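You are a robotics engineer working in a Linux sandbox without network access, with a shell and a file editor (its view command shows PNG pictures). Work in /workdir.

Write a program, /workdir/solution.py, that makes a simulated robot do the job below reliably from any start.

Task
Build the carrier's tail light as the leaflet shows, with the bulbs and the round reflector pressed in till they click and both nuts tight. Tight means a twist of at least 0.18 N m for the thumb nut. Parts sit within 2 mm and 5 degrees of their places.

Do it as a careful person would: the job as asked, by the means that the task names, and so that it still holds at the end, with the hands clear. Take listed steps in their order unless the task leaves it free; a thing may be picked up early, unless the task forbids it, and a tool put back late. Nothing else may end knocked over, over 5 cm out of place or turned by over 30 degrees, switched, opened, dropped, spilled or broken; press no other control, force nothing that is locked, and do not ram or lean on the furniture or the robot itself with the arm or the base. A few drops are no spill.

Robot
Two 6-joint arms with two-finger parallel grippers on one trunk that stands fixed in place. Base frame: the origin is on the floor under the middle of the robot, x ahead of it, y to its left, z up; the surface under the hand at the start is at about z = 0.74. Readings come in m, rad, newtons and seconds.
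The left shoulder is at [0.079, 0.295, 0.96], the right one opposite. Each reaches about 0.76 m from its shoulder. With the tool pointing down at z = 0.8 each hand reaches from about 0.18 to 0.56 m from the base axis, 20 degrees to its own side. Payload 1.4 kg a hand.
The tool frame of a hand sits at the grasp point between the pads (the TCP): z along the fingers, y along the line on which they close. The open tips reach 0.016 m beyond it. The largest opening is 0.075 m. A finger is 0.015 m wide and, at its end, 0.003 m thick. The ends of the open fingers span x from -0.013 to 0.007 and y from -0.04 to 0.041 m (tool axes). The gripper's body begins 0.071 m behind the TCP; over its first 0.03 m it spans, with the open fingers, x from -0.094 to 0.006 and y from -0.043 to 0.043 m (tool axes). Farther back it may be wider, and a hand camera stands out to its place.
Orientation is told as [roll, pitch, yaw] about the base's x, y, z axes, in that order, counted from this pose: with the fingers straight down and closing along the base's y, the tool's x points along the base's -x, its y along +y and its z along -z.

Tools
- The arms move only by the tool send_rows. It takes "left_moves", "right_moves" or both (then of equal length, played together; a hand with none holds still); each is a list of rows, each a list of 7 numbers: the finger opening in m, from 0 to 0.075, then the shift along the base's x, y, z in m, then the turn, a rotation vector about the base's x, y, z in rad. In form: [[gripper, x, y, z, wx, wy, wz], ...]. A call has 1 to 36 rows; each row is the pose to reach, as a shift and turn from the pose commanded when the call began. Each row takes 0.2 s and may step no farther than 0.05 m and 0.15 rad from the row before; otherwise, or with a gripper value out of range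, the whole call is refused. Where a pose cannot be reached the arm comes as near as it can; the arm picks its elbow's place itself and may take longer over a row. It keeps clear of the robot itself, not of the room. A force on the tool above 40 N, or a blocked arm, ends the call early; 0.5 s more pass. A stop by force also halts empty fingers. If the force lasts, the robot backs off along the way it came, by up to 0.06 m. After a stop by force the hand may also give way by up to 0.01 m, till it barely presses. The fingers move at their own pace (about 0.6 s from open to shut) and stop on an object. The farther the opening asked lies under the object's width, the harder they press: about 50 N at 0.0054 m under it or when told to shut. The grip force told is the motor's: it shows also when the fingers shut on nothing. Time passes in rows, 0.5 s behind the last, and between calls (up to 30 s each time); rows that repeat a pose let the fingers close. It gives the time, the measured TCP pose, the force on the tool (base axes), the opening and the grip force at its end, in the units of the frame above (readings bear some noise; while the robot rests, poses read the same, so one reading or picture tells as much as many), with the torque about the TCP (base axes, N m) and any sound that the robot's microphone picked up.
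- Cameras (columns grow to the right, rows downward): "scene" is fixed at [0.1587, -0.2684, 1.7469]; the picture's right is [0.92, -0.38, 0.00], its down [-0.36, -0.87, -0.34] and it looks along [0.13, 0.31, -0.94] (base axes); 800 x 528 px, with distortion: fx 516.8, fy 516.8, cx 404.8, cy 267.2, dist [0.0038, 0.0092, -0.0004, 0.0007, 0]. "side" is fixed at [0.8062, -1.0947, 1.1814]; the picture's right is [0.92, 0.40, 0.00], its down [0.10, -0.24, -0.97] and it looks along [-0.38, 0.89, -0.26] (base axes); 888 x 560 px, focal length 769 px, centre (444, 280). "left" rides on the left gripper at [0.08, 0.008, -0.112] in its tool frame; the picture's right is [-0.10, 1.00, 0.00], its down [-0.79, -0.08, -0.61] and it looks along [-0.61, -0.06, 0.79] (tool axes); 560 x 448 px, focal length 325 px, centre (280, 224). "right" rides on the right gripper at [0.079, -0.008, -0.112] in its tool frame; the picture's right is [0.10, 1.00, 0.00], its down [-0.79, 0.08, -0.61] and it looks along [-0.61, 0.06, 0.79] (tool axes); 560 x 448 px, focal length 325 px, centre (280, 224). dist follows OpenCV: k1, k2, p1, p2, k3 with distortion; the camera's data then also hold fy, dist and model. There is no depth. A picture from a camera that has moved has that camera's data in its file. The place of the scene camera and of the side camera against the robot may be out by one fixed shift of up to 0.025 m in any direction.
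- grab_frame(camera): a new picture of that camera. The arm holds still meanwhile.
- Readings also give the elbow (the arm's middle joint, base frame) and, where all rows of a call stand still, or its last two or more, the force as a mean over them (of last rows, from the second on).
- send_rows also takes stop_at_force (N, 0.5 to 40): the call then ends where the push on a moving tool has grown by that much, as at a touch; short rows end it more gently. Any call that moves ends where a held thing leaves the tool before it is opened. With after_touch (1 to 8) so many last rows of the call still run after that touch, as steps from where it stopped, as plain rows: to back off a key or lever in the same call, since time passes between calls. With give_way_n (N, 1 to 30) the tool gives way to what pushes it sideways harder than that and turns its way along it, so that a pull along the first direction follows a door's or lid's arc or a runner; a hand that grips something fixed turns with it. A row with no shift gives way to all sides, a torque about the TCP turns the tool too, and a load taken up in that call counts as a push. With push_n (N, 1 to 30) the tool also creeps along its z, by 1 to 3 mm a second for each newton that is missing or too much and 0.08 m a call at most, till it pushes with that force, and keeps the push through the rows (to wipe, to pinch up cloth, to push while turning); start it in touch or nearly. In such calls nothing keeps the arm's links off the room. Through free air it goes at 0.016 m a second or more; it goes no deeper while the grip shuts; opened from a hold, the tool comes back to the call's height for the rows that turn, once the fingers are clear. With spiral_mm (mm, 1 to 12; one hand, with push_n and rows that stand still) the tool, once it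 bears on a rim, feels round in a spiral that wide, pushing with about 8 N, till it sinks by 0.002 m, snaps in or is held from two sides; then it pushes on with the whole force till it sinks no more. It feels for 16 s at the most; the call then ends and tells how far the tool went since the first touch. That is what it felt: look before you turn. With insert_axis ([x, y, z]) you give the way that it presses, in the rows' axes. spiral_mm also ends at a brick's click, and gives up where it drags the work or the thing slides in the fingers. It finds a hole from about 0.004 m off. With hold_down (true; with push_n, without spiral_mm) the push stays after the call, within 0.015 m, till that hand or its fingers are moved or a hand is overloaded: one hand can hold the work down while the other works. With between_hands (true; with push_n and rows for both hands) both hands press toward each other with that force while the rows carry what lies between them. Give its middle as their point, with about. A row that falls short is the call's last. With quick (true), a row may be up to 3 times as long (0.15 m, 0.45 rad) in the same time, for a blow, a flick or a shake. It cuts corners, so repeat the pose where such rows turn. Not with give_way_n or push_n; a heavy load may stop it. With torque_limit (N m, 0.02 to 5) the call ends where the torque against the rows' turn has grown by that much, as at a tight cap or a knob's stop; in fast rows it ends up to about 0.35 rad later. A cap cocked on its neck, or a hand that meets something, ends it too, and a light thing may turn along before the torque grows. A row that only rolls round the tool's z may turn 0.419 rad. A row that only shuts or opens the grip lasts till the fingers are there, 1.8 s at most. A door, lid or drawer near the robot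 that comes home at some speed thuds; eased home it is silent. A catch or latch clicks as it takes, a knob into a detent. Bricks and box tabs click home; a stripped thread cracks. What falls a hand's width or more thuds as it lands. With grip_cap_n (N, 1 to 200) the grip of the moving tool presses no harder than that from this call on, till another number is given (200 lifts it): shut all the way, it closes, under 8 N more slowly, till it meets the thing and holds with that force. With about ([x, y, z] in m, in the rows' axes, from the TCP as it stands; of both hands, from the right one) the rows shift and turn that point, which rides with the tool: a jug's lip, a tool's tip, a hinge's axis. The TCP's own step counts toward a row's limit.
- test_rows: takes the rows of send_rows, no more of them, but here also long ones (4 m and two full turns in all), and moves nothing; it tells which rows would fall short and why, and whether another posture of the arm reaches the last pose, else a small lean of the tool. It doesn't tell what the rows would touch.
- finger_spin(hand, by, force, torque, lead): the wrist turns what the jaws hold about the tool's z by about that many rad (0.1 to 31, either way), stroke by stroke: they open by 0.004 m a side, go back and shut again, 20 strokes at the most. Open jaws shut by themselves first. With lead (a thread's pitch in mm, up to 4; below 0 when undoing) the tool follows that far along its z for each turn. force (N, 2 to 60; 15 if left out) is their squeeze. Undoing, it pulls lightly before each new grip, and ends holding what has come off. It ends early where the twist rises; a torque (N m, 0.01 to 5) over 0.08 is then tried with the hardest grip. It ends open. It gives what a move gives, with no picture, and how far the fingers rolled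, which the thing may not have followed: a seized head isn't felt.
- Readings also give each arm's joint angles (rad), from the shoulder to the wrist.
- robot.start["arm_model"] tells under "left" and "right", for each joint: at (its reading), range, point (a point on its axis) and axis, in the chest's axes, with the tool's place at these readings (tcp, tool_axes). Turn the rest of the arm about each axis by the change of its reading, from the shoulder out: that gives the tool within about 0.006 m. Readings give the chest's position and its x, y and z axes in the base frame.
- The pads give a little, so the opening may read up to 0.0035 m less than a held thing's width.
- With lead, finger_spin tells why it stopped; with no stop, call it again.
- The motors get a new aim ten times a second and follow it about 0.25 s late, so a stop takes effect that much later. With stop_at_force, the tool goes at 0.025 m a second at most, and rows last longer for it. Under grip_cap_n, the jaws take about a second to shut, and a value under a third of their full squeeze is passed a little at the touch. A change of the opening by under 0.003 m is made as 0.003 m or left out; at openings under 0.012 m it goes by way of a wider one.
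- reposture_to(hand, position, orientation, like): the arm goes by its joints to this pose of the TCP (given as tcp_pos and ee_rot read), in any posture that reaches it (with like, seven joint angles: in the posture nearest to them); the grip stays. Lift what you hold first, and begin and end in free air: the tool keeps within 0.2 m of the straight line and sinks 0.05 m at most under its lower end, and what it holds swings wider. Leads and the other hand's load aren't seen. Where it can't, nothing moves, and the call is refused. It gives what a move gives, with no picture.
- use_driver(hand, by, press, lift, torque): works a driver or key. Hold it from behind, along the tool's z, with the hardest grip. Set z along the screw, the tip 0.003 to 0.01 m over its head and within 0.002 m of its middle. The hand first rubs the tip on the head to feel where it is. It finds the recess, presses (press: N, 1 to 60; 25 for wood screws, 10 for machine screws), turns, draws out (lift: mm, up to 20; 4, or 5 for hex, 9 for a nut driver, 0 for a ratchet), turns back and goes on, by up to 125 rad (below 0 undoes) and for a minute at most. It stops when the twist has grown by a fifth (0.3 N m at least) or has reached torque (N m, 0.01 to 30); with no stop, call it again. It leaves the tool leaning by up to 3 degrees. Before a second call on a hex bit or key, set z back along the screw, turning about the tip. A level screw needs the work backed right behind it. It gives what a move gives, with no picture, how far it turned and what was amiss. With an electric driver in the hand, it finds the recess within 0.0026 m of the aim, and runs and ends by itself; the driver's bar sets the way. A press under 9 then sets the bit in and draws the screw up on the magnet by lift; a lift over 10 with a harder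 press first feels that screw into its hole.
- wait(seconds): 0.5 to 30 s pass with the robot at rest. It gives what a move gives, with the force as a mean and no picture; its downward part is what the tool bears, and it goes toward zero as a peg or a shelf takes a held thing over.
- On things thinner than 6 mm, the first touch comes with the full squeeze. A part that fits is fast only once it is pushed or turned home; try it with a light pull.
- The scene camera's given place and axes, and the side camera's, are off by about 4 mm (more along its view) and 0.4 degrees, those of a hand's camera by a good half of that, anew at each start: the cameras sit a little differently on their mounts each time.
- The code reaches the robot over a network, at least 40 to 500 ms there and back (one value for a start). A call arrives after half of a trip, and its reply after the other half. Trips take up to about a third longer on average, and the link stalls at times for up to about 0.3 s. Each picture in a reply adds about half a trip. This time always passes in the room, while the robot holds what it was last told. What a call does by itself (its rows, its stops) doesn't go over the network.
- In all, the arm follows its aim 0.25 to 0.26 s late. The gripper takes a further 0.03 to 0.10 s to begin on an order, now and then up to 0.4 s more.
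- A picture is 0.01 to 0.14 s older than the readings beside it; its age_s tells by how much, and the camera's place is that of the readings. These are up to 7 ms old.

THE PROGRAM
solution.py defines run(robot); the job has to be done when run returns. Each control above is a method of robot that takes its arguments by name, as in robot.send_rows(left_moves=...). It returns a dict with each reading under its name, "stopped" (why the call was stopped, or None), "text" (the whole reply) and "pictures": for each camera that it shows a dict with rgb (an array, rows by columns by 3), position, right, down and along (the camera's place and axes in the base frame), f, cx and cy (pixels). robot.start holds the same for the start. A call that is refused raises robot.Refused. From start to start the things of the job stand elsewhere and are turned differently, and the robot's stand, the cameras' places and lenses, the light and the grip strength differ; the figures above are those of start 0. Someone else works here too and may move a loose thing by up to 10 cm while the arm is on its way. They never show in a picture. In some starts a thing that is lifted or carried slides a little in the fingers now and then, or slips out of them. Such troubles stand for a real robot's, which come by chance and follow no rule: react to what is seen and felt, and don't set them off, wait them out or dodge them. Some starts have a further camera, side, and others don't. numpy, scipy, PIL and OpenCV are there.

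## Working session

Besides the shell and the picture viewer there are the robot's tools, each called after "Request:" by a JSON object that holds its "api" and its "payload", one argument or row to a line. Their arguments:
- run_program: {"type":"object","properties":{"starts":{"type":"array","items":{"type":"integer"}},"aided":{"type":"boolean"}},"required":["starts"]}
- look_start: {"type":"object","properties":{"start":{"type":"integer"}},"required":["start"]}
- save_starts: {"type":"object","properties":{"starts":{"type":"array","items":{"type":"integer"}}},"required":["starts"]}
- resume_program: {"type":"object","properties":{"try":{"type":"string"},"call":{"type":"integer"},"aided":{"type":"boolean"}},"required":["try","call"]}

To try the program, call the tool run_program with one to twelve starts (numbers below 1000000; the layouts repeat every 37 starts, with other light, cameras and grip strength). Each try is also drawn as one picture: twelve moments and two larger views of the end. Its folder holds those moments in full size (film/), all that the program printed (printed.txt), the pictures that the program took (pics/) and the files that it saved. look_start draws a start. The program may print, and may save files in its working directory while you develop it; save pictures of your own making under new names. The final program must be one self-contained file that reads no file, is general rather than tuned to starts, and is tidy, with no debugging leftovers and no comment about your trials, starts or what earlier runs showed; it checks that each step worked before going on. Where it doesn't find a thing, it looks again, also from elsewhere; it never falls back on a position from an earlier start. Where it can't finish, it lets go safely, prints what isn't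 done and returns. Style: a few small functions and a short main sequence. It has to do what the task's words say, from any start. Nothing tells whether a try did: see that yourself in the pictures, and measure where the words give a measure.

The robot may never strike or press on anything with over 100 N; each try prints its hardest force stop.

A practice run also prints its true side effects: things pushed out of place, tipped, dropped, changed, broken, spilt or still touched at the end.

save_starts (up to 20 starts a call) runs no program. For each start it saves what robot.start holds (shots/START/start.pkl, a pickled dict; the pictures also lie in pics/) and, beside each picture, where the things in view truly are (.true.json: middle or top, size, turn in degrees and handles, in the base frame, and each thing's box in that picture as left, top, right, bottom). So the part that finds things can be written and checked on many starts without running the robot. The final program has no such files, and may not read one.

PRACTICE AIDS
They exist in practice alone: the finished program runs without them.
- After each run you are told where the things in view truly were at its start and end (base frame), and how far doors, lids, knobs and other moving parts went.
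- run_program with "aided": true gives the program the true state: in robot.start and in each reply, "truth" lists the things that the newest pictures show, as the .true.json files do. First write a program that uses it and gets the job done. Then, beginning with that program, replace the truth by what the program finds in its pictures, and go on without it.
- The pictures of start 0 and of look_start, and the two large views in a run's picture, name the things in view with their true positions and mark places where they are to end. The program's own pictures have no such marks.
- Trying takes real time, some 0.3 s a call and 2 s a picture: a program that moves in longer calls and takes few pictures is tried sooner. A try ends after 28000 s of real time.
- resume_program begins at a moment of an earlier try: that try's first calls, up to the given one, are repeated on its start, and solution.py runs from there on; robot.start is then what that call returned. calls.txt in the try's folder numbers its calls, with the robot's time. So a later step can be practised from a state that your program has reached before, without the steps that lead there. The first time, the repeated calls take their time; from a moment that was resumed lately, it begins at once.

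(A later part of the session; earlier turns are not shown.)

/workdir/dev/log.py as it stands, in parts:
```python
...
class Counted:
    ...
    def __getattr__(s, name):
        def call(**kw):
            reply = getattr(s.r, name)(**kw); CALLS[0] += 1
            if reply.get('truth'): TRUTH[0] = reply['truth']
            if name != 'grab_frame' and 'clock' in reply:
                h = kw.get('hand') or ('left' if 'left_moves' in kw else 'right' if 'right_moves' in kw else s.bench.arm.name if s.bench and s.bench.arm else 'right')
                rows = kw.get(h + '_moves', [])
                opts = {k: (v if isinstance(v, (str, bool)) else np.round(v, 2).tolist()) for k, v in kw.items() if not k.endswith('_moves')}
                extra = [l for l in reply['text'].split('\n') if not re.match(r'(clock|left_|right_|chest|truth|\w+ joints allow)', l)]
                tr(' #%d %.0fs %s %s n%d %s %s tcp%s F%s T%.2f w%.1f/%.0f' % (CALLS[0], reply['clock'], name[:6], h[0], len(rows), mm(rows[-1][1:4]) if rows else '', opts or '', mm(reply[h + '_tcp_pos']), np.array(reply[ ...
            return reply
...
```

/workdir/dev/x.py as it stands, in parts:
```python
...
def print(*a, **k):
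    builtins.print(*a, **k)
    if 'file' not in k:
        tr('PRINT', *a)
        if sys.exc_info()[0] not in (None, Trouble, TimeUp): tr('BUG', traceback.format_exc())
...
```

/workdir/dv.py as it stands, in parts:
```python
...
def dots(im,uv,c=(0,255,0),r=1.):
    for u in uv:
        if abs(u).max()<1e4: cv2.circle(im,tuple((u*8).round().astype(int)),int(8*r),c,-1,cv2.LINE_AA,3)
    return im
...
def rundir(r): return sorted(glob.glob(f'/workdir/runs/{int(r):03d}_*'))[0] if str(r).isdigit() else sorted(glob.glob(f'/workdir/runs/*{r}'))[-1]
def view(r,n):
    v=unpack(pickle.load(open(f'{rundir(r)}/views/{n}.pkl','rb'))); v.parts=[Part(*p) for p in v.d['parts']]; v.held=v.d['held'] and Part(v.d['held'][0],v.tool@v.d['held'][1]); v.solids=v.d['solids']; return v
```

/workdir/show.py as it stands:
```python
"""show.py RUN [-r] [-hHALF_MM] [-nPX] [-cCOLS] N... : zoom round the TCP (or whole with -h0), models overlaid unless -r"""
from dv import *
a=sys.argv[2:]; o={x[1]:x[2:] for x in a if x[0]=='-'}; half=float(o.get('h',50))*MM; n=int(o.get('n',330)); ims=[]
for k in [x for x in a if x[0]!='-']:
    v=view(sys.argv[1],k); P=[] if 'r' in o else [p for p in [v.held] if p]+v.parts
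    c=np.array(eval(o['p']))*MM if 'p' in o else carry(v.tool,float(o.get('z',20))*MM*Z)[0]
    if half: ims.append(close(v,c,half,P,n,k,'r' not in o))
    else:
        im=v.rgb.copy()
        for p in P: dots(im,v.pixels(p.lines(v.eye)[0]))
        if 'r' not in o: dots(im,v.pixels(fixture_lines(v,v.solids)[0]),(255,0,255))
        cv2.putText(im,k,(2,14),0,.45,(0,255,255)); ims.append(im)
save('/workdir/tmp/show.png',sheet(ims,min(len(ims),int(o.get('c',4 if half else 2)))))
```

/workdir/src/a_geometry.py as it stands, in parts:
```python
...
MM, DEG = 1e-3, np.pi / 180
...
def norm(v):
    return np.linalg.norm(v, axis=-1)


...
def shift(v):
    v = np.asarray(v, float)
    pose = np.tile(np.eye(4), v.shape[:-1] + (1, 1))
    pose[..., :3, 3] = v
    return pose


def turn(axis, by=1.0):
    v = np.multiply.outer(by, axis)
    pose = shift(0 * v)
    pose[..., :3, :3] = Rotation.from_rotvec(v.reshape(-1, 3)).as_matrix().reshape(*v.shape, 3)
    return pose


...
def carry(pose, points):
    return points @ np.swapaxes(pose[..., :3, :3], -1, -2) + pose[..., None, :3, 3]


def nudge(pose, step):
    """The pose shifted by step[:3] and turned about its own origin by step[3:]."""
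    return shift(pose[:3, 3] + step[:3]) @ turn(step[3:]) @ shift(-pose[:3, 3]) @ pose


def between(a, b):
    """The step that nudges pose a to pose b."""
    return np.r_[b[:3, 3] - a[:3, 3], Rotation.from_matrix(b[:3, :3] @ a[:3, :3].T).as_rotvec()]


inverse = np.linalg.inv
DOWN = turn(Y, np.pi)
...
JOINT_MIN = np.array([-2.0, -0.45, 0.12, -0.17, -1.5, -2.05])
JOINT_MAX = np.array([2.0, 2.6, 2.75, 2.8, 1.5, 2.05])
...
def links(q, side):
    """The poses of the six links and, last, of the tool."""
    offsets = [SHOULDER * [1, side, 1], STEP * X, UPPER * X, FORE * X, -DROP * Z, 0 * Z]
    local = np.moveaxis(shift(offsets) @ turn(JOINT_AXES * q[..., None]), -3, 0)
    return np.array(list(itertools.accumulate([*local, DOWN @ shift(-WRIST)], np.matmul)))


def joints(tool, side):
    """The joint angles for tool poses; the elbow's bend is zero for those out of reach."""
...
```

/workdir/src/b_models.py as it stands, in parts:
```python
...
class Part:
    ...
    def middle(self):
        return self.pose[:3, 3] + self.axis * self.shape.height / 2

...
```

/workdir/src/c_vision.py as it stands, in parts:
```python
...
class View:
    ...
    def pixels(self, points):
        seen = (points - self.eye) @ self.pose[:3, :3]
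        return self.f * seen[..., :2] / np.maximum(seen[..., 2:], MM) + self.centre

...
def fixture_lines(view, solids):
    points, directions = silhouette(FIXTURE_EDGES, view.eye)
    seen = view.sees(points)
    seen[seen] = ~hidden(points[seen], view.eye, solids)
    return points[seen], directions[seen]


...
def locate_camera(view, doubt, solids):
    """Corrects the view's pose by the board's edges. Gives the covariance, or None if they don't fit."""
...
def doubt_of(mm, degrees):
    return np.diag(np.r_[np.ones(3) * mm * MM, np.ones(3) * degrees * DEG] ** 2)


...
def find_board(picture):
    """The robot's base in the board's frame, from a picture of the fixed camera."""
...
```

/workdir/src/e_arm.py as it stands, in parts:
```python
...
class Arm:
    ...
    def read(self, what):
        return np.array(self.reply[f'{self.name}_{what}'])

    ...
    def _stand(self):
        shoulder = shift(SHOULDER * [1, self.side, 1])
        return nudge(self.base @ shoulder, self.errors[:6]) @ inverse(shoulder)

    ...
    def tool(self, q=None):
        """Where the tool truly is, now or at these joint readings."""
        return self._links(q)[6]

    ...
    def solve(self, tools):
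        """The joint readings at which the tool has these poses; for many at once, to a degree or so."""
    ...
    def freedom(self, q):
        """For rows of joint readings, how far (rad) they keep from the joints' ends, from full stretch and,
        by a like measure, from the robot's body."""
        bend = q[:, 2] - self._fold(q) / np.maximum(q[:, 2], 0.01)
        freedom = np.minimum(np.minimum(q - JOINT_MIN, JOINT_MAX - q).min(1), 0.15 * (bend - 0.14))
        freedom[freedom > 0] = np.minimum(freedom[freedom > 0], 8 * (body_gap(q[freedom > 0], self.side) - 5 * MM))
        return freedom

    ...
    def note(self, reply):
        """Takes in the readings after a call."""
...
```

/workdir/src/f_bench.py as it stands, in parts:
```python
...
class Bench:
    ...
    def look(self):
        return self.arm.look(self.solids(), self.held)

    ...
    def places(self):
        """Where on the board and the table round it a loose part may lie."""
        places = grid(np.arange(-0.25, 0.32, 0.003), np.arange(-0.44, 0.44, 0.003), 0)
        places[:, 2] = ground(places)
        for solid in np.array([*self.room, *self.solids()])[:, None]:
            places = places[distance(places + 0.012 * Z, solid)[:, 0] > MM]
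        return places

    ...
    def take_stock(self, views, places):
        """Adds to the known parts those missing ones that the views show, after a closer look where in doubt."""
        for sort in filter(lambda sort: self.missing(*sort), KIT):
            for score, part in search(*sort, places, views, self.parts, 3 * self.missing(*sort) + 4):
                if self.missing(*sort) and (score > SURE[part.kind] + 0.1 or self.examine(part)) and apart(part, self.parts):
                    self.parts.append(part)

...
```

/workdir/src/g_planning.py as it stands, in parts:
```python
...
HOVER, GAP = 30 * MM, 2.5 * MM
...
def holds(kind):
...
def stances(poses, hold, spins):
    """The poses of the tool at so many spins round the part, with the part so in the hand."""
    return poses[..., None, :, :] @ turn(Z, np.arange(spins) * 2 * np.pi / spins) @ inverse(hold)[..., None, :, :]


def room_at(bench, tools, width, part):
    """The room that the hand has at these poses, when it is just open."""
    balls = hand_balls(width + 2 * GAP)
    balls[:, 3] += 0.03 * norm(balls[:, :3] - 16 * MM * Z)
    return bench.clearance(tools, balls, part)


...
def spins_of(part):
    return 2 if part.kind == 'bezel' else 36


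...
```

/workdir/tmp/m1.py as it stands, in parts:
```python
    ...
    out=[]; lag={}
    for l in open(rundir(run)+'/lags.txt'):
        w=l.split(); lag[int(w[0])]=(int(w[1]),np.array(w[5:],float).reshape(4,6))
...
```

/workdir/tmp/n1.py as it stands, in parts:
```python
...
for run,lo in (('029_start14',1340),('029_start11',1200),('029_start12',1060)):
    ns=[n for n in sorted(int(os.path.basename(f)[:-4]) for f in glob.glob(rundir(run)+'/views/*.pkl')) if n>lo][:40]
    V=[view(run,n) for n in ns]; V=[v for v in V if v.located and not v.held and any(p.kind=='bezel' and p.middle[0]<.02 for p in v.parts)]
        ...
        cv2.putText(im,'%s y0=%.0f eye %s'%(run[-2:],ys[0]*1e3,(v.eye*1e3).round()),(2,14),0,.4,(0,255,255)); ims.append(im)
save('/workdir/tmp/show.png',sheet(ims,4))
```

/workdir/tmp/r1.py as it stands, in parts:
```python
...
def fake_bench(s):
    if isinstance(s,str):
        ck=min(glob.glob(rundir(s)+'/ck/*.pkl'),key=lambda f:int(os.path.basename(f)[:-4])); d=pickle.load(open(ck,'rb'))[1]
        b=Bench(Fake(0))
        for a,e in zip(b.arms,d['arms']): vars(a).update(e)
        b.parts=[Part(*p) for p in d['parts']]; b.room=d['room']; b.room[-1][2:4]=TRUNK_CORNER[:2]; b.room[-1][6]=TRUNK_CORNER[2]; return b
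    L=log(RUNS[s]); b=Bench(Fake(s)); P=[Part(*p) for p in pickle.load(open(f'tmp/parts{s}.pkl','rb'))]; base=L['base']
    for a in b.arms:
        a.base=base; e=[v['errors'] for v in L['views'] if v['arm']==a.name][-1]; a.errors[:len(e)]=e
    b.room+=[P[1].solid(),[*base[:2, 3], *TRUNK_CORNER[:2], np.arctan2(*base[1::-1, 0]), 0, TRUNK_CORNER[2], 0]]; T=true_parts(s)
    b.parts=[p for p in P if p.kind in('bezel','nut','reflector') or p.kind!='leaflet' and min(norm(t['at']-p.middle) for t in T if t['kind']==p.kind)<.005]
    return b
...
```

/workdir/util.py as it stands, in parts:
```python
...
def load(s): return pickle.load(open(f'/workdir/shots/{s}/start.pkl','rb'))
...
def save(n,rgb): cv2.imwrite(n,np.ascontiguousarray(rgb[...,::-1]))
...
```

```bash
cd /workdir && cat > tmp/r2.py <<'EOF'
from dv import *
src=open('tmp/r1.py').read().split("if sys.argv[0]")[0]; exec(src)
def why(b,p):
    ways=holds(p.kind); tools=stances(p.pose,ways.poses,spins_of(p)); down=tools[...,2,2]<-.45
    print(p.kind,(p.middle*1e3).round(),'axis',p.axis,'base',(b.arms[0].base[:3,3]*1e3).round(),'zeros',[(a.errors[14:17]*1e3).round() for a in b.arms])
    print('  near',[(o.kind,((o.middle-p.middle)*1e3).round()) for o in b.parts if o is not p and norm(o.middle-p.middle)<.1])
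    for w in set(ways.widths):
        k=down&(ways.widths==w)[:,None]; T=tools[k]; room=room_at(b,T,w,p)
        for a in b.arms:
            q,q2=a.solve(T),a.solve(shift(HOVER*Z)@T); lim=np.minimum(q-JOINT_MIN,JOINT_MAX-q).min(1)>0; f=a.freedom(q); f2=a.freedom(q2)
            print('  w%.0f'%(w*1e3),a.name,'n',len(T),'room ok',(room>-.002).sum(),'limits ok',lim.sum(),'free',(f>0).sum(),'above',((f>0)&(f2>0)).sum(),'both',((f>0)&(f2>0)&(room>-.002)).sum(),'best room of free %.1f'%(1e3*np.r_[-1,room[(f>0)&(f2>0)]].max()),'best freedom of roomy %.3f'%np.r_[-9,np.minimum(f,f2)[room>-.002]].max())
def pick(b,kind,xy): return min([p for p in b.parts if p.kind==kind],key=lambda p:norm(p.middle[:2]-np.array(xy)*MM))
if sys.argv[0].endswith('r2.py'):
    b=fake_bench('029_start9'); b.parts=[p for p in b.parts if p.kind!='cup']; why(b,pick(b,'bulb',(154,-238))); why(b,pick(b,'bulb',(-219,-166)))
    b=fake_bench(6); b.parts=[p for p in b.parts if p.kind not in('cup','bulb','lens')]; why(b,pick(b,'bezel',(0,0))); why(b,pick(b,'nut',(232,-227))); print(b.room[-2])
    b=fake_bench(33); b.parts=[p for p in b.parts if p.kind not in('cup','bulb','lens')]; why(b,pick(b,'nut',(174,-244)))
EOF
./py tmp/r2.py
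```

```text
bulb [ 154. -238.  747.] axis [-0.8  0.6  0.2] base [-430.   75.    0.] zeros [array([19., 26., 32.]), array([92., 10., 47.])]
  near [('nut', array([76., -9.,  2.])), ('nut', array([ -8., -64.,  12.]))]
  w19 left n 1680 room ok 51 limits ok 87 free 0 above 0 both 0 best room of free -1000.0 best freedom of roomy -0.021
  w19 right n 1680 room ok 51 limits ok 577 free 380 above 376 both 0 best room of free -3.0 best freedom of roomy -0.021
  w36 left n 1404 room ok 0 limits ok 216 free 0 above 0 both 0 best room of free -1000.0 best freedom of roomy -9.000
  w36 right n 1404 room ok 0 limits ok 0 free 0 above 0 both 0 best room of free -1000.0 best freedom of roomy -9.000
bulb [-219. -166.  748.] axis [-0.2  1.   0. ] base [-430.   75.    0.] zeros [array([19., 26., 32.]), array([92., 10., 47.])]
  near [('lens', array([ 75., -16.,  24.]))]
  w19 left n 1638 room ok 93 limits ok 289 free 39 above 39 both 0 best room of free -5.3 best freedom of roomy -0.040
  w19 right n 1638 room ok 93 limits ok 1106 free 385 above 335 both 0 best room of free -2.5 best freedom of roomy -0.027
  w36 left n 1404 room ok 36 limits ok 216 free 0 above 0 both 0 best room of free -1000.0 best freedom of roomy -0.067
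  w36 right n 1404 room ok 36 limits ok 0 free 0 above 0 both 0 best room of free -1000.0 best freedom of roomy -1.008
bezel [ 97.   0. 764.] axis [0. 0. 1.] base [-535.  -30.    0.] zeros [array([ 6., -1., 72.]), array([ 40.,   5., -24.])]
  near []
  w58 left n 546 room ok 546 limits ok 431 free 0 above 0 both 0 best room of free -1000.0 best freedom of roomy -0.021
  w58 right n 546 room ok 546 limits ok 381 free 0 above 0 both 0 best room of free -1000.0 best freedom of roomy -0.021
  w11 left n 456 room ok 288 limits ok 144 free 28 above 26 both 26 best room of free 7.2 best freedom of roomy 0.145
  w11 right n 456 room ok 288 limits ok 144 free 13 above 12 both 12 best room of free 6.4 best freedom of roomy 0.105
nut [ 232. -227.  750.] axis [ 0. -0.  1.] base [-535.  -30.    0.] zeros [array([ 6., -1., 72.]), array([ 40.,   5., -24.])]
  near []
  w24 left n 2700 room ok 1203 limits ok 1256 free 0 above 0 both 0 best room of free -1000.0 best freedom of roomy -0.021
  w24 right n 2700 room ok 1203 limits ok 1268 free 11 above 11 both 0 best room of free -34.3 best freedom of roomy -0.021
[np.float64(0.27327932638444385), np.float64(0.052003891390331555), 0.075, 0.21, np.float64(0.006724604745392803), 0, np.float64(0.8755544995085385), 1.7200000000000002]
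nut [ 174. -244.  749.] axis [-0.  0. -1.] base [-460.   30.    0.] zeros [array([-43., -16., -17.]), array([-43.,  -8.,   8.])]
  near [('nut', array([-82.,  12.,  10.]))]
  w24 left n 2700 room ok 200 limits ok 1354 free 0 above 0 both 0 best room of free -1000.0 best freedom of roomy -0.021
  w24 right n 2700 room ok 200 limits ok 1389 free 340 above 332 both 2 best room of free -1.5 best freedom of roomy 0.048
```

```bash
cd /workdir && cat > tmp/rp.py <<'EOF'
# replay the calibration filter on a run's logged pictures
from dv import *
import resource
class Fake:
    def __init__(s): s.start=load(0)
    def grab_frame(s,camera): return dict(pictures={camera:s.pic})
def replay(run,upto=10**6,names='lr'):
    R=Fake(); b=Bench(R); ck=min(glob.glob(rundir(run)+'/ck/*.pkl'),key=lambda f:int(os.path.basename(f)[:-4])); C=pickle.load(open(ck,'rb'))[1]
    for a,e in zip(b.arms,C['arms']): a.base,a.mount=e['base'],e['mount']
    ev=[(int(w[0]),0,int(w[1]),np.array(w[-6:],float)) for w in map(str.split,open(rundir(run)+'/lags.txt'))]
    ev+=[(int(os.path.basename(f)[:-4]),1,0,0) for f in glob.glob(rundir(run)+'/views/*.pkl')]
    def goto(a,q,w=.075):
        T=links(q,a.side)[6]; r=Rotation.from_matrix((T@inverse(DOWN))[:3,:3]).as_euler('xyz')
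        a.note({a.name+'_tcp_pos':T[:3,3],a.name+'_ee_rot':r,a.name+'_grip_width':w,'text':''})
    for n,k,side,q in sorted(ev,key=lambda e:e[:2]):
        if n>upto: break
        if not k: goto(b.arms[side<0],q); continue
        d=pickle.load(open(f'{rundir(run)}/views/{n}.pkl','rb')); a=b.arms[d['arm']=='right']
        if a.name[0] not in names: continue
        goto(a,d['q'],d['width']); R.pic=dict(rgb=cv2.imdecode(d['png'],1),f=d['f'],cx=d['centre'][0]+.5,cy=d['centre'][1]+.5)
        t0=a.tool(); v=a.look(d['solids'],d['held'] and Part(*d['held'])); v.d=d; v.n=n
        yield b,a,v,(v.tool-t0)[:3,3]
if sys.argv[0].endswith('rp.py'):
  for run in sys.argv[1:]:
    C=[];o=''
    for b,a,v,c in replay(run):
        if v.n>45: C.append(norm(c))
        if not v.located or (norm(c)>.003 and v.n>45): o+=' %d%s:%s(n%d %.2f b%.1f)'%(v.n,a.name[0],'%.1f'%(1e3*norm(c)) if v.located else 'U',len(v.found),v.found.mean() if len(v.found) else 0,a.q[2])
    print(run,'corr pct 50/90/99',np.percentile(C,[50,90,99])*1e3,'zeros',[(a.errors[12:17]*1e3).round() for a in b.arms],o,flush=True)
EOF
cat > tmp/mem.py <<'EOF'
from dv import *
import resource
sys.argv[0]='x'; exec(open('tmp/r1.py').read())
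mb=lambda s: print(s,resource.getrusage(0).ru_maxrss//1024,'%.0fs'%time.process_time())
mb('start'); b=fake_bench('029_start9'); b.parts=[p for p in b.parts if p.kind=='bezel']; find_board(load(9)['pictures']['scene']); mb('board')
V=[view('029_start9',n) for n in sorted(int(os.path.basename(f)[:-4]) for f in glob.glob(rundir('029_start9')+'/views/*.pkl'))[:18]][2:]; mb('views')
P=b.places(); mb('places'); b.examine=lambda p:False; b.take_stock(V,P); mb('stock'); print(len(b.parts))
EOF
(./py tmp/rp.py 029_start14 > tmp/o1.txt 2>&1 & ./py tmp/mem.py; ./py tmp/rp.py 029_start8; wait); cat tmp/o1.txt
```

```text
start 81 0s
board 183 1s
views 183 1s
places 183 1s
stock 277 13s
15
029_start8 corr pct 50/90/99 [0.8 1.9 3.5] zeros [array([ -3.,   1., -64., -22.,   0.]), array([  0.,   1., -12.,  -3.,  55.])]  334l:U(n20 0.93 b0.5) 338l:U(n0 0.00 b0.6) 356l:U(n30 0.22 b0.7) 383l:U(n51 0.47 b1.5) 421r:U(n77 0.57 b0.7) 488r:3.4(n187 0.85 b0.9) 603r:U(n188 0.59 b2.3) 654r:U(n252 0.39 b0.6) 847r:U(n150 0.53 b1.6) 1197l:U(n19 0.74 b1.3) 1245l:5.8(n40 0.94 b0.6) 1251l:4.9(n127 0.70 b0.6) 1272l:U(n84 0.44 b0.6) 1274l:U(n88 0.39 b0.6) 1286l:U(n81 0.62 b0.9) 1290l:3.2(n96 0.84 b1.0) 1294l:3.0(n240 0.71 b0.7)
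029_start14 corr pct 50/90/99 [0.9 1.8 5.5] zeros [array([   3.,    3., -121.,   29.,  -20.]), array([ -4.,   1.,  12., -12.,  10.])]  52l:5.5(n111 0.89 b0.9) 150l:U(n47 0.57 b1.5) 207l:U(n146 0.28 b1.3) 216l:U(n33 0.08 b0.7) 231l:U(n12 0.94 b0.7) 264l:U(n64 0.59 b1.4) 446r:U(n174 0.17 b1.6) 653r:U(n30 0.74 b1.2) 665r:U(n30 0.73 b1.1) 813r:U(n153 0.34 b1.6) 909l:3.3(n377 0.83 b0.6) 920l:4.0(n160 0.89 b0.6) 966l:3.3(n218 0.86 b0.9) 980l:3.0(n115 0.85 b0.4) 990r:3.4(n324 0.78 b0.9) 1006r:3.4(n332 0.78 b1.0) 1300r:5.4(n43 0.82 b0.6) 1303r:5.8(n143 0.84 b0.7) 1307r:5.0(n44 0.81 b0.6) 1328r:U(n61 0.55 b0.6) 1330r:5.9(n137 0.90 b1.3) 1416r:5.5(n88 0.90 b1.0) 1418r:U(n144 0.63 b1.8) 1426r:U(n88 0.60 b1.8) 1428r:4.7(n117 0.64 b1.2) 1457r:3.1(n220 0.82 b0.9) 1769r:U(n36 0.40 b0.9) 1785r:U(n23 0.82 b0.9)
```

```bash
cd /workdir && cat > tmp/rp2.py <<'EOF'
from dv import *
sys.argv[0]='x'; exec(open('tmp/rp.py').read())
run=sys.argv[1]; N=list(map(int,sys.argv[2:])); ims=[]
import e_arm
_l=e_arm.locate_camera; LOG=[]
def lc(view,doubt,solids):
    p=view.pose; r=_l(view,doubt,solids); LOG.append((p,len(view.found),view.found.mean() if len(view.found) else 0,np.sqrt(np.diag(doubt))*1e3)); return r
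e_arm.locate_camera=lc
for b,a,v,c in replay(run,max(N)):
    if v.n in N:
        print(v.n,v.located,c*1e3,[(n,round(s,2),d.round(1).tolist()) for _,n,s,d in LOG]); v.pose=LOG[0][0]
        im=v.rgb.copy(); dots(im,v.pixels(fixture_lines(v,v.d['solids'])[0]),(255,0,255)); cv2.putText(im,str(v.n),(2,14),0,.45,(0,255,255)); ims.append(im)
    LOG.clear()
save('/workdir/tmp/show.png',sheet(ims,3))
EOF
./py tmp/rp2.py 029_start14 52 150 207 216 264 446 653 813 909
```

```text
52 True [-5.3 -1.4  0.3] [(106, np.float64(0.41), [1.5, 1.5, 0.9, 4.0, 4.4, 2.6]), (111, np.float64(0.89), [7.4, 7.7, 4.0, 15.4, 18.8, 17.4])]
150 False [0. 0. 0.] [(22, np.float64(0.94), [0.8, 0.7, 0.6, 2.1, 2.9, 2.4]), (47, np.float64(0.57), [7.2, 7.5, 4.1, 15.1, 18.0, 17.8])]
207 False [-0.  0.  0.] [(77, np.float64(0.11), [1.4, 0.9, 0.7, 2.2, 3.0, 2.5]), (146, np.float64(0.28), [7.9, 7.7, 3.1, 14.7, 18.6, 17.6])]
216 False [0. 0. 0.] [(0, 0, [0.8, 0.9, 0.8, 2.2, 3.1, 2.5]), (33, np.float64(0.08), [7.8, 7.9, 3.2, 15.6, 18.0, 17.4])]
264 False [-0.  0.  0.] [(79, np.float64(0.09), [1.4, 0.9, 0.7, 2.2, 2.8, 2.4]), (64, np.float64(0.59), [8.0, 7.8, 3.1, 16.4, 18.4, 16.2])]
446 False [ 0.  0. -0.] [(124, np.float64(0.31), [0.9, 1.0, 0.8, 3.2, 2.3, 2.5]), (174, np.float64(0.17), [7.8, 7.8, 3.0, 18.1, 16.7, 16.4])]
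653 False [0. 0. 0.] [(30, np.float64(0.73), [0.9, 0.8, 0.7, 1.8, 2.8, 2.3]), (30, np.float64(0.74), [7.8, 7.8, 3.1, 15.5, 18.1, 17.4])]
813 False [0. 0. 0.] [(125, np.float64(0.3), [0.8, 0.9, 0.7, 2.9, 2.1, 2.4]), (153, np.float64(0.34), [7.8, 7.8, 3.0, 17.8, 16.9, 16.3])]
909 True [ 1.1 -2.   2.3] [(377, np.float64(0.83), [1.2, 1.2, 0.8, 2.4, 2.1, 2.2])]
```

View /workdir/tmp/show.png

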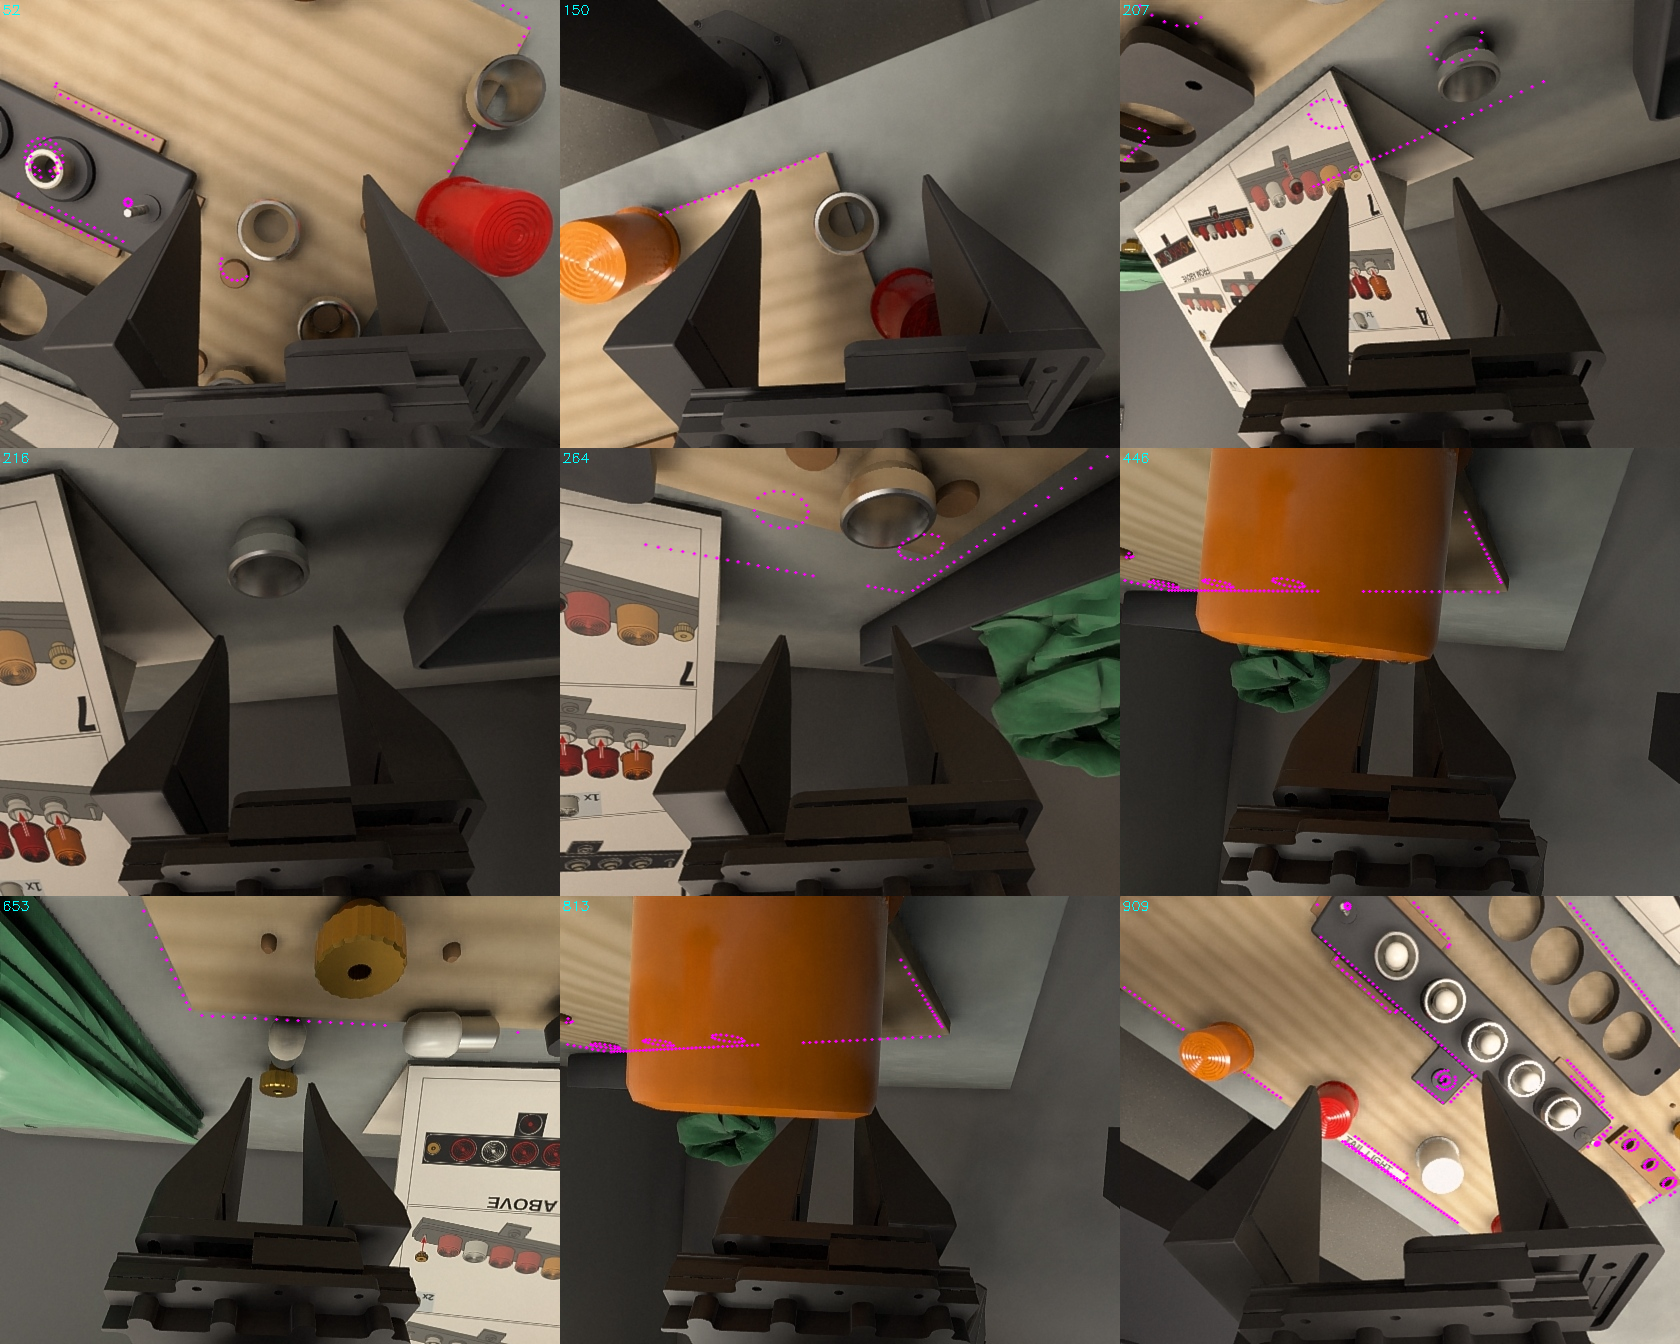

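```bash
cd /workdir && grep -n "^ #20[3-9] \|^ #21[0-9] \|^ #26[2-6] " runs/029_start14/trace.txt | cut -c1-260; cat > tmp/n2.py <<'EOF'
from dv import *
np.set_printoptions(precision=3)
for n in (205,207,216,264,231,150):
    try: v=view('029_start14',n)
    except Exception as e: continue
    print(n,v.d['q'],'tool',v.tool[:3,3],'z',v.tool[:3,2],v.d['located'])
EOF
./py tmp/n2.py; grep "^20[5-7] \|^21[4-6] \|^26[2-4] " runs/029_start14/lags.txt | awk '{print $1,$2,$3,$4,$5,"aim",$18,$19,$20,$21,$22,$23,"q",$24,$25,$26,$27,$28,$29}'
```

```text
248: #203 look l ok tool [94.5 277.8 820.0] corr [-2.9 1.2 0.3] n 94 0.80
249: #204 248s send_r l n8 [-29.2 0.6 -7.0]  tcp[534.9 185.5 815.7] F[-5.3  3.5 -0.7] T-0.05 w74.9/0 
250: #205 look l ok tool [55.6 277.3 817.6] corr [-9.0 1.5 -0.5] n 115 0.90
253: #206 252s send_r l n9 [35.5 -4.4 4.4]  tcp[576.6 180.1 827.8] F[-0.1 -0.6  2.5] T0.00 w48.2/0 
254: #207 look l UNLOCATED tool [93.6 267.6 807.4] corr [0.0 0.0 0.0] n 149 0.22
258: #208 256s send_r l n14 [76.5 1.0 46.4]  tcp[647.7 184.3 867.5] F[10.4 -5.6 -0.9] T0.09 w48.2/0 
259: #209 257s send_r l n2 [0.0 0.0 0.0]  tcp[646.8 184.4 864.4] F[ 2.9 -0.9 -0.4] T0.04 w74.9/0 
260: #210 look l ok tool [174.7 271.7 851.0] corr [5.1 -3.2 0.7] n 35 0.88
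261: #211 259s send_r l n5 [31.0 61.0 7.4]  tcp[676.1 241.8 867.1] F[ 8.3 -1.7 -1.3] T0.07 w74.9/0 
262: #212 260s wait l n0  {'seconds': 0.5} tcp[676.4 243.8 866.7] F[ 1.4  0.5 -1.3] T-0.01 w74.9/0 
263: #213 look l ok tool [195.3 323.1 846.3] corr [-1.7 -2.1 -0.8] n 51 0.98
266: #214 265s send_r l n18 [0.7 -53.9 -52.6]  tcp[681.2 191.3 825.5] F[2.8 0.  2.4] T-0.07 w48.6/0 
267: #215 266s wait l n0  {'seconds': 0.5} tcp[681.1 191.4 825.8] F[5.4 0.3 0.8] T-0.04 w48.6/0 
268: #216 look l UNLOCATED tool [200.8 277.1 803.3] corr [0.0 0.0 0.0] n 39 0.12
270: #217 267s send_r l n1 [-4.2 -0.8 -2.5]  tcp[672.0 191.9 814.9] F[-13.2   3.    0.5] T-0.11 w48.6/0 
271: #218 268s send_r l n1 [6.1 -2.0 3.9]  tcp[679.1 190.5 818.5] F[ 5.1 -0.3  0.4] T0.02 w48.6/0 
272: #219 269s send_r l n1 [-1.1 0.2 -0.7]  tcp[677.7 190.7 816.2] F[ 4.1  0.  -0.2] T0.02 w48.6/0 
326: #262 look l ok tool [57.7 277.1 817.7] corr [-4.3 -1.2 -1.4] n 114 0.72
329: #263 321s send_r l n14 [30.1 -12.6 4.1]  tcp[572.2 173.6 827.0] F[-3.5  1.5  2. ] T-0.01 w47.2/0 
330: #264 look l UNLOCATED tool [92.2 263.4 807.0] corr [0.0 0.0 0.0] n 64 0.61
334: #265 326s send_r l n18 [-19.6 11.7 -1.0]  tcp[545.8 188.4 817.1] F[ 7.9 -4.1 -0.6] T0.03 w47.2/0 
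335: #266 327s wait l n0  {'seconds': 0.5} tcp[545.6 188.6 816.7] F[0.5 0.  0.9] T0.00 w47.2/0 
205 [-0.397  0.38   0.458  0.106  0.387 -0.388] tool [0.056 0.277 0.818] z [ 0.075  0.42  -0.905] True
207 [-0.185  0.85   1.322  1.122 -0.208 -0.267] tool [0.094 0.268 0.807] z [ 0.444 -0.254 -0.859] False
216 [-0.184  0.485  0.687  0.941  0.086  0.173] tool [0.201 0.277 0.803] z [ 0.573  0.017 -0.819] False
264 [-0.333  0.872  1.408  1.193  0.466  0.751] tool [0.092 0.263 0.807] z [ 0.563  0.305 -0.768] False
231 [-0.191  0.48   0.722  0.968  0.091  0.177] tool [0.196 0.275 0.792] z [ 0.564  0.02  -0.825] False
150 [-0.211  0.898  1.547  0.253 -0.01  -0.021] tool [-0.159  0.332  0.823] z [-0.477  0.137 -0.868] False
206 1 9 follow fly aim -0.17969 0.844 1.3402 1.12294 -0.21157 -0.26336 q -0.18481 0.85008 1.32212 1.12229 -0.20771 -0.26725
214 1 18 follow fly aim -0.17926 0.48261 0.73391 0.98388 0.0704 0.17797 q -0.18381 0.48381 0.68578 0.94087 0.08563 0.17331
263 1 14 follow fly aim -0.33942 0.86011 1.41991 1.19347 0.48093 0.7614 q -0.33305 0.87217 1.40816 1.19338 0.46649 0.75086
```

```bash
cd /workdir && sed -n 244,270p runs/029_start14/trace.txt | cut -c1-250 | grep -v "^ #"; ./py show.py 029_start14 -h0 -c3 205 207 210 262 264 267 2>&1 | tail -1
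```

```text
   examined cup chrome [-0.1 0.4 780.5] tilt 0 belief 0.58 moved 1.8 ['cup[0.0 0.0 780.0] t0 z[0.769, 0.791]']
CHECKPOINT 201 cup2 cpu 30
   examined cup chrome [93.0 267.0 760.0] tilt 0 belief 0.53 moved 0.3 ['cup[93.0 267.0 760.0] t0 z[0.749, 0.771]']
PLAN cup[93.0 267.0 749.0] ax(0.1 0.1) chrome -> cup[0.0 -56.0 769.0] ax(0.0 0.0) left cost 1.1 lean -30 width 37 tool z [0.43, -0.25, -0.87]
   hover belief cup 0.08 [94.0 267.6 760.1]
PRINT trying again: the cup is not where it was
CHECKPOINT 207 cup2 cpu 32
   examined cup chrome [203.5 275.9 751.7] tilt 0 belief 0.58 moved 1.1 ['cup[204.0 276.0 751.0] t0 z[0.74, 0.762]']
PLAN cup[203.5 275.9 740.7] ax(0.1 -0.1) chrome -> cup[0.0 -56.0 769.0] ax(0.0 0.0) left cost 1.3 lean -35 width 37 tool z [0.57, 0.0, -0.82]
   hover belief cup 0.20 [202.4 276.2 751.6]
FileNotFoundError: [Errno 2] No such file or directory: '/workdir/runs/029_start14/views/267.pkl'
```

View /workdir/tmp/show.png

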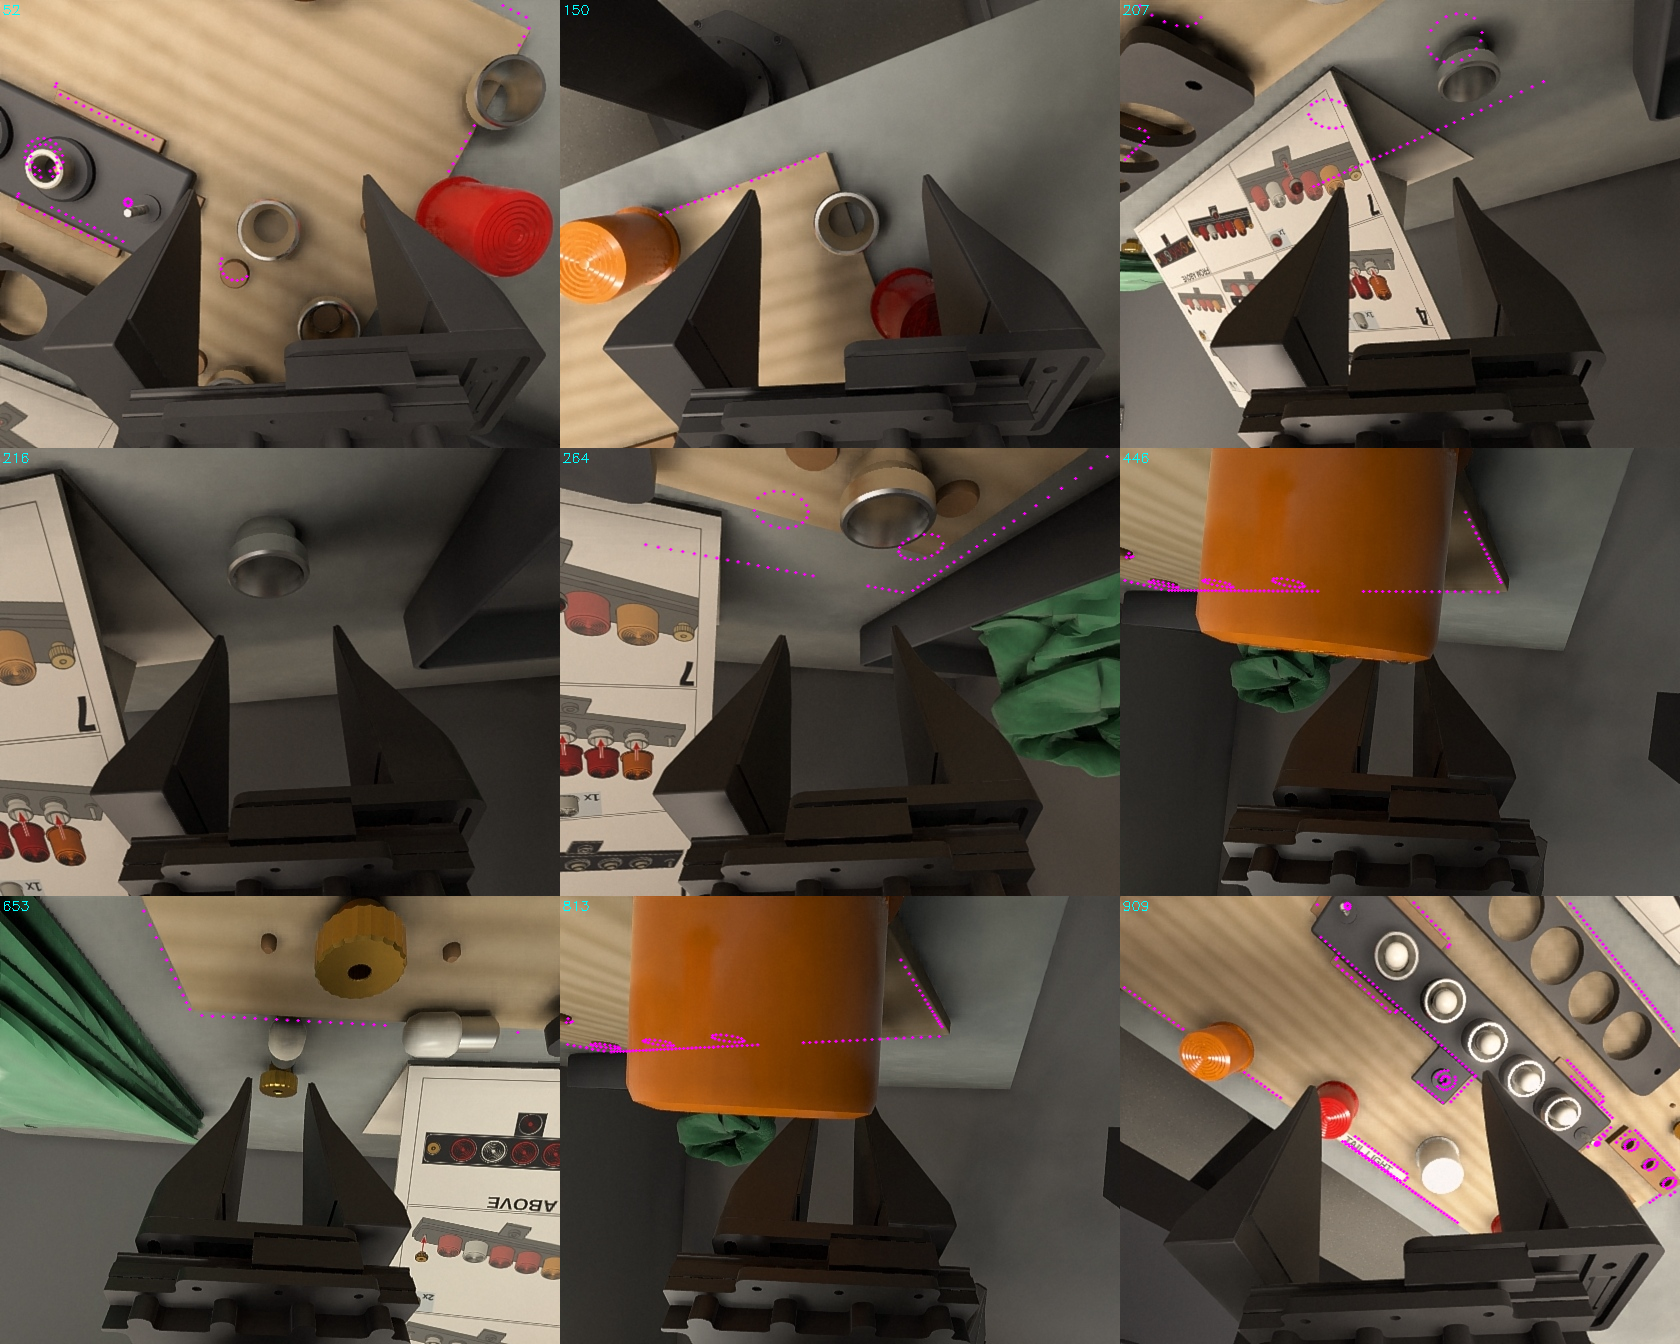

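```bash
cd /workdir && cat > tmp/n3.py <<'EOF'
from dv import *
from scipy.optimize import least_squares
np.set_printoptions(precision=3)
sys.argv[0]='x'; exec(open('tmp/r1.py').read())
b=fake_bench('029_start14'); x,y,hx,hy,yaw=b.room[-2][:5]; corner=carry(shift([x,y,.746])@turn(Z,yaw),np.array([-hx,hy,0]))[0]; print('leaflet corner',corner)
for n,pts in ((207,[((73,85),(.097,.168,.768)),((349,76),(.204,.276,.762)),((211,72),corner)]),(264,[((328,68),(.093,.267,.771)),((398,50),(.0901,.302,.7505)),((252,8),(.0901,.234,.7505)),((161,66),corner)])):
    v=view('029_start14',n); p0=v.pose
    def res(s):
        v.pose=nudge(p0,s); return np.r_[np.concatenate([v.pixels(np.array(P))-uv for uv,P in pts]),s*[10,10,10,3,3,3]]
    r=least_squares(res,np.zeros(6)); v.pose=nudge(p0,r.x); print(n,'step',r.x,'res',r.fun[:-6].round())
    sp=locate_camera(v,doubt_of(6,2),v.solids); print('  located',sp is not None,len(v.found),v.found.mean(),between(p0,v.pose))
    T=v.pose@inverse(p0)@v.tool; print('  tool step',between(v.tool,T),'q model',joints(inverse(b.arms[0]._stand())@v.tool,1),'q true',joints(inverse(b.arms[0]._stand())@T,1),'read',v.d['q'])
EOF
./py tmp/n3.py; ./py show.py 029_start14 -h0 -c2 205 207 262 264
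```

```text
leaflet corner [0.154 0.209 0.746]
207 step [ 0.038 -0.047  0.046  0.155 -0.113  0.064] res [ 0. -0.  0.  0. -0. -0.]
  located False 21 0.5973492807944567 [ 0.038 -0.047  0.046  0.155 -0.113  0.064]
  tool step [ 0.048 -0.033  0.049  0.155 -0.113  0.064] q model [-0.183  0.889  1.389  1.006 -0.177 -0.296] q true [-0.296  0.81   1.073  0.845  0.067 -0.238] read [-0.185  0.85   1.322  1.122 -0.208 -0.267]
264 step [ 0.012 -0.013  0.003  0.041 -0.128 -0.014] res [-0.  9. -3. -4.  1. -6.  2.  1.]
  located False 64 0.6233862359564033 [ 0.012 -0.013  0.003  0.041 -0.128 -0.014]
  tool step [ 0.015 -0.014  0.021  0.041 -0.128 -0.014] q model [-0.333  0.898  1.449  1.056  0.484  0.726] q true [-0.377  0.924  1.47   1.167  0.57   0.705] read [-0.333  0.872  1.408  1.193  0.466  0.751]
```

View /workdir/tmp/show.png

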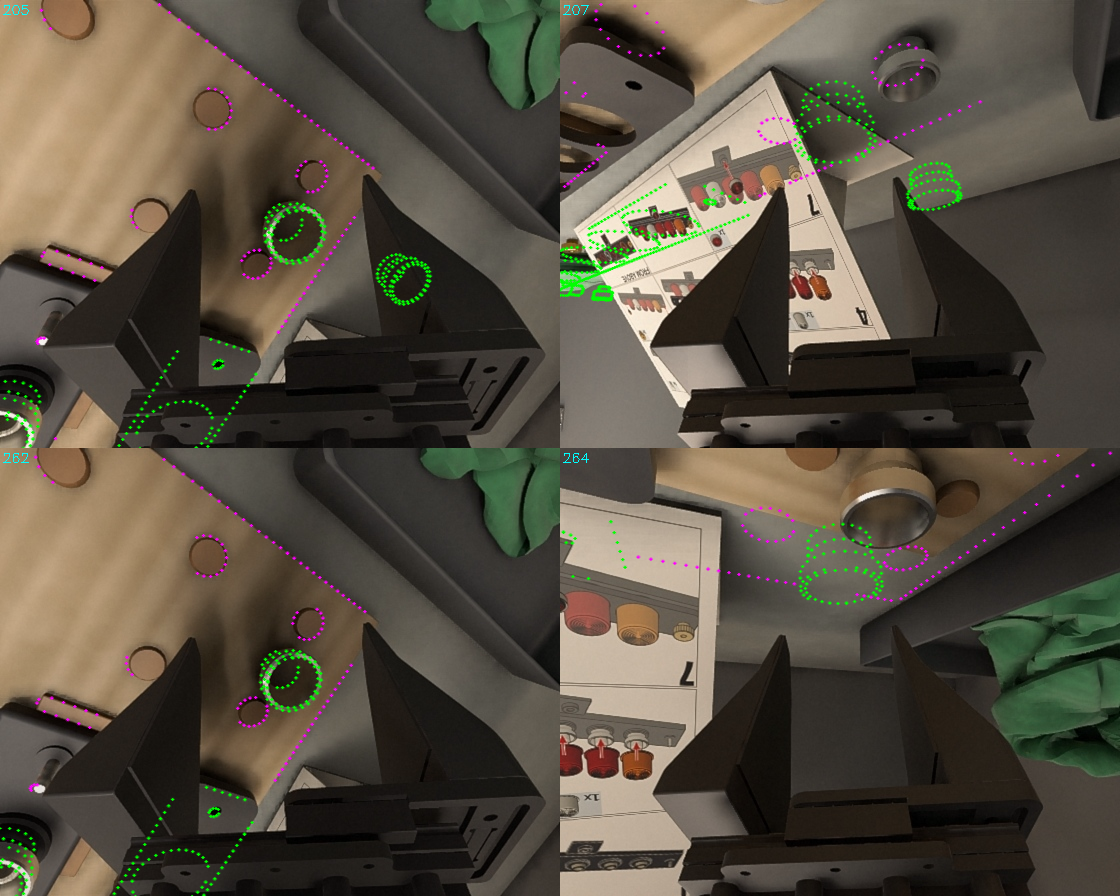

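```bash
cd /workdir/runs/029_start14 && ls | head -20; ls pics | wc -l; ls pics | head -8; sed -n 204,212p calls.txt | cut -c1-200; ls pics | grep -n "^0*20[3-9]\|^0*26[2-5]" | head -30
```

```text
calls.txt
ck
film
film.png
lags.txt
pics
printed.txt
solution.py
trace.txt
views
630
000_left.json
000_left.png
000_right.json
000_right.png
000_scene.json
000_scene.png
000_side.json
000_side.png
204 248.4 s send_rows
205 248.5 s grab_frame
206 251.8 s send_rows
207 251.9 s grab_frame
208 256.0 s send_rows
209 257.2 s send_rows
210 257.3 s grab_frame
211 259.0 s send_rows
212 260.1 s wait
389:2047_left.json
390:2047_left.png
391:2050_left.json
392:2050_left.png
411:263_left.json
412:263_left.png
```

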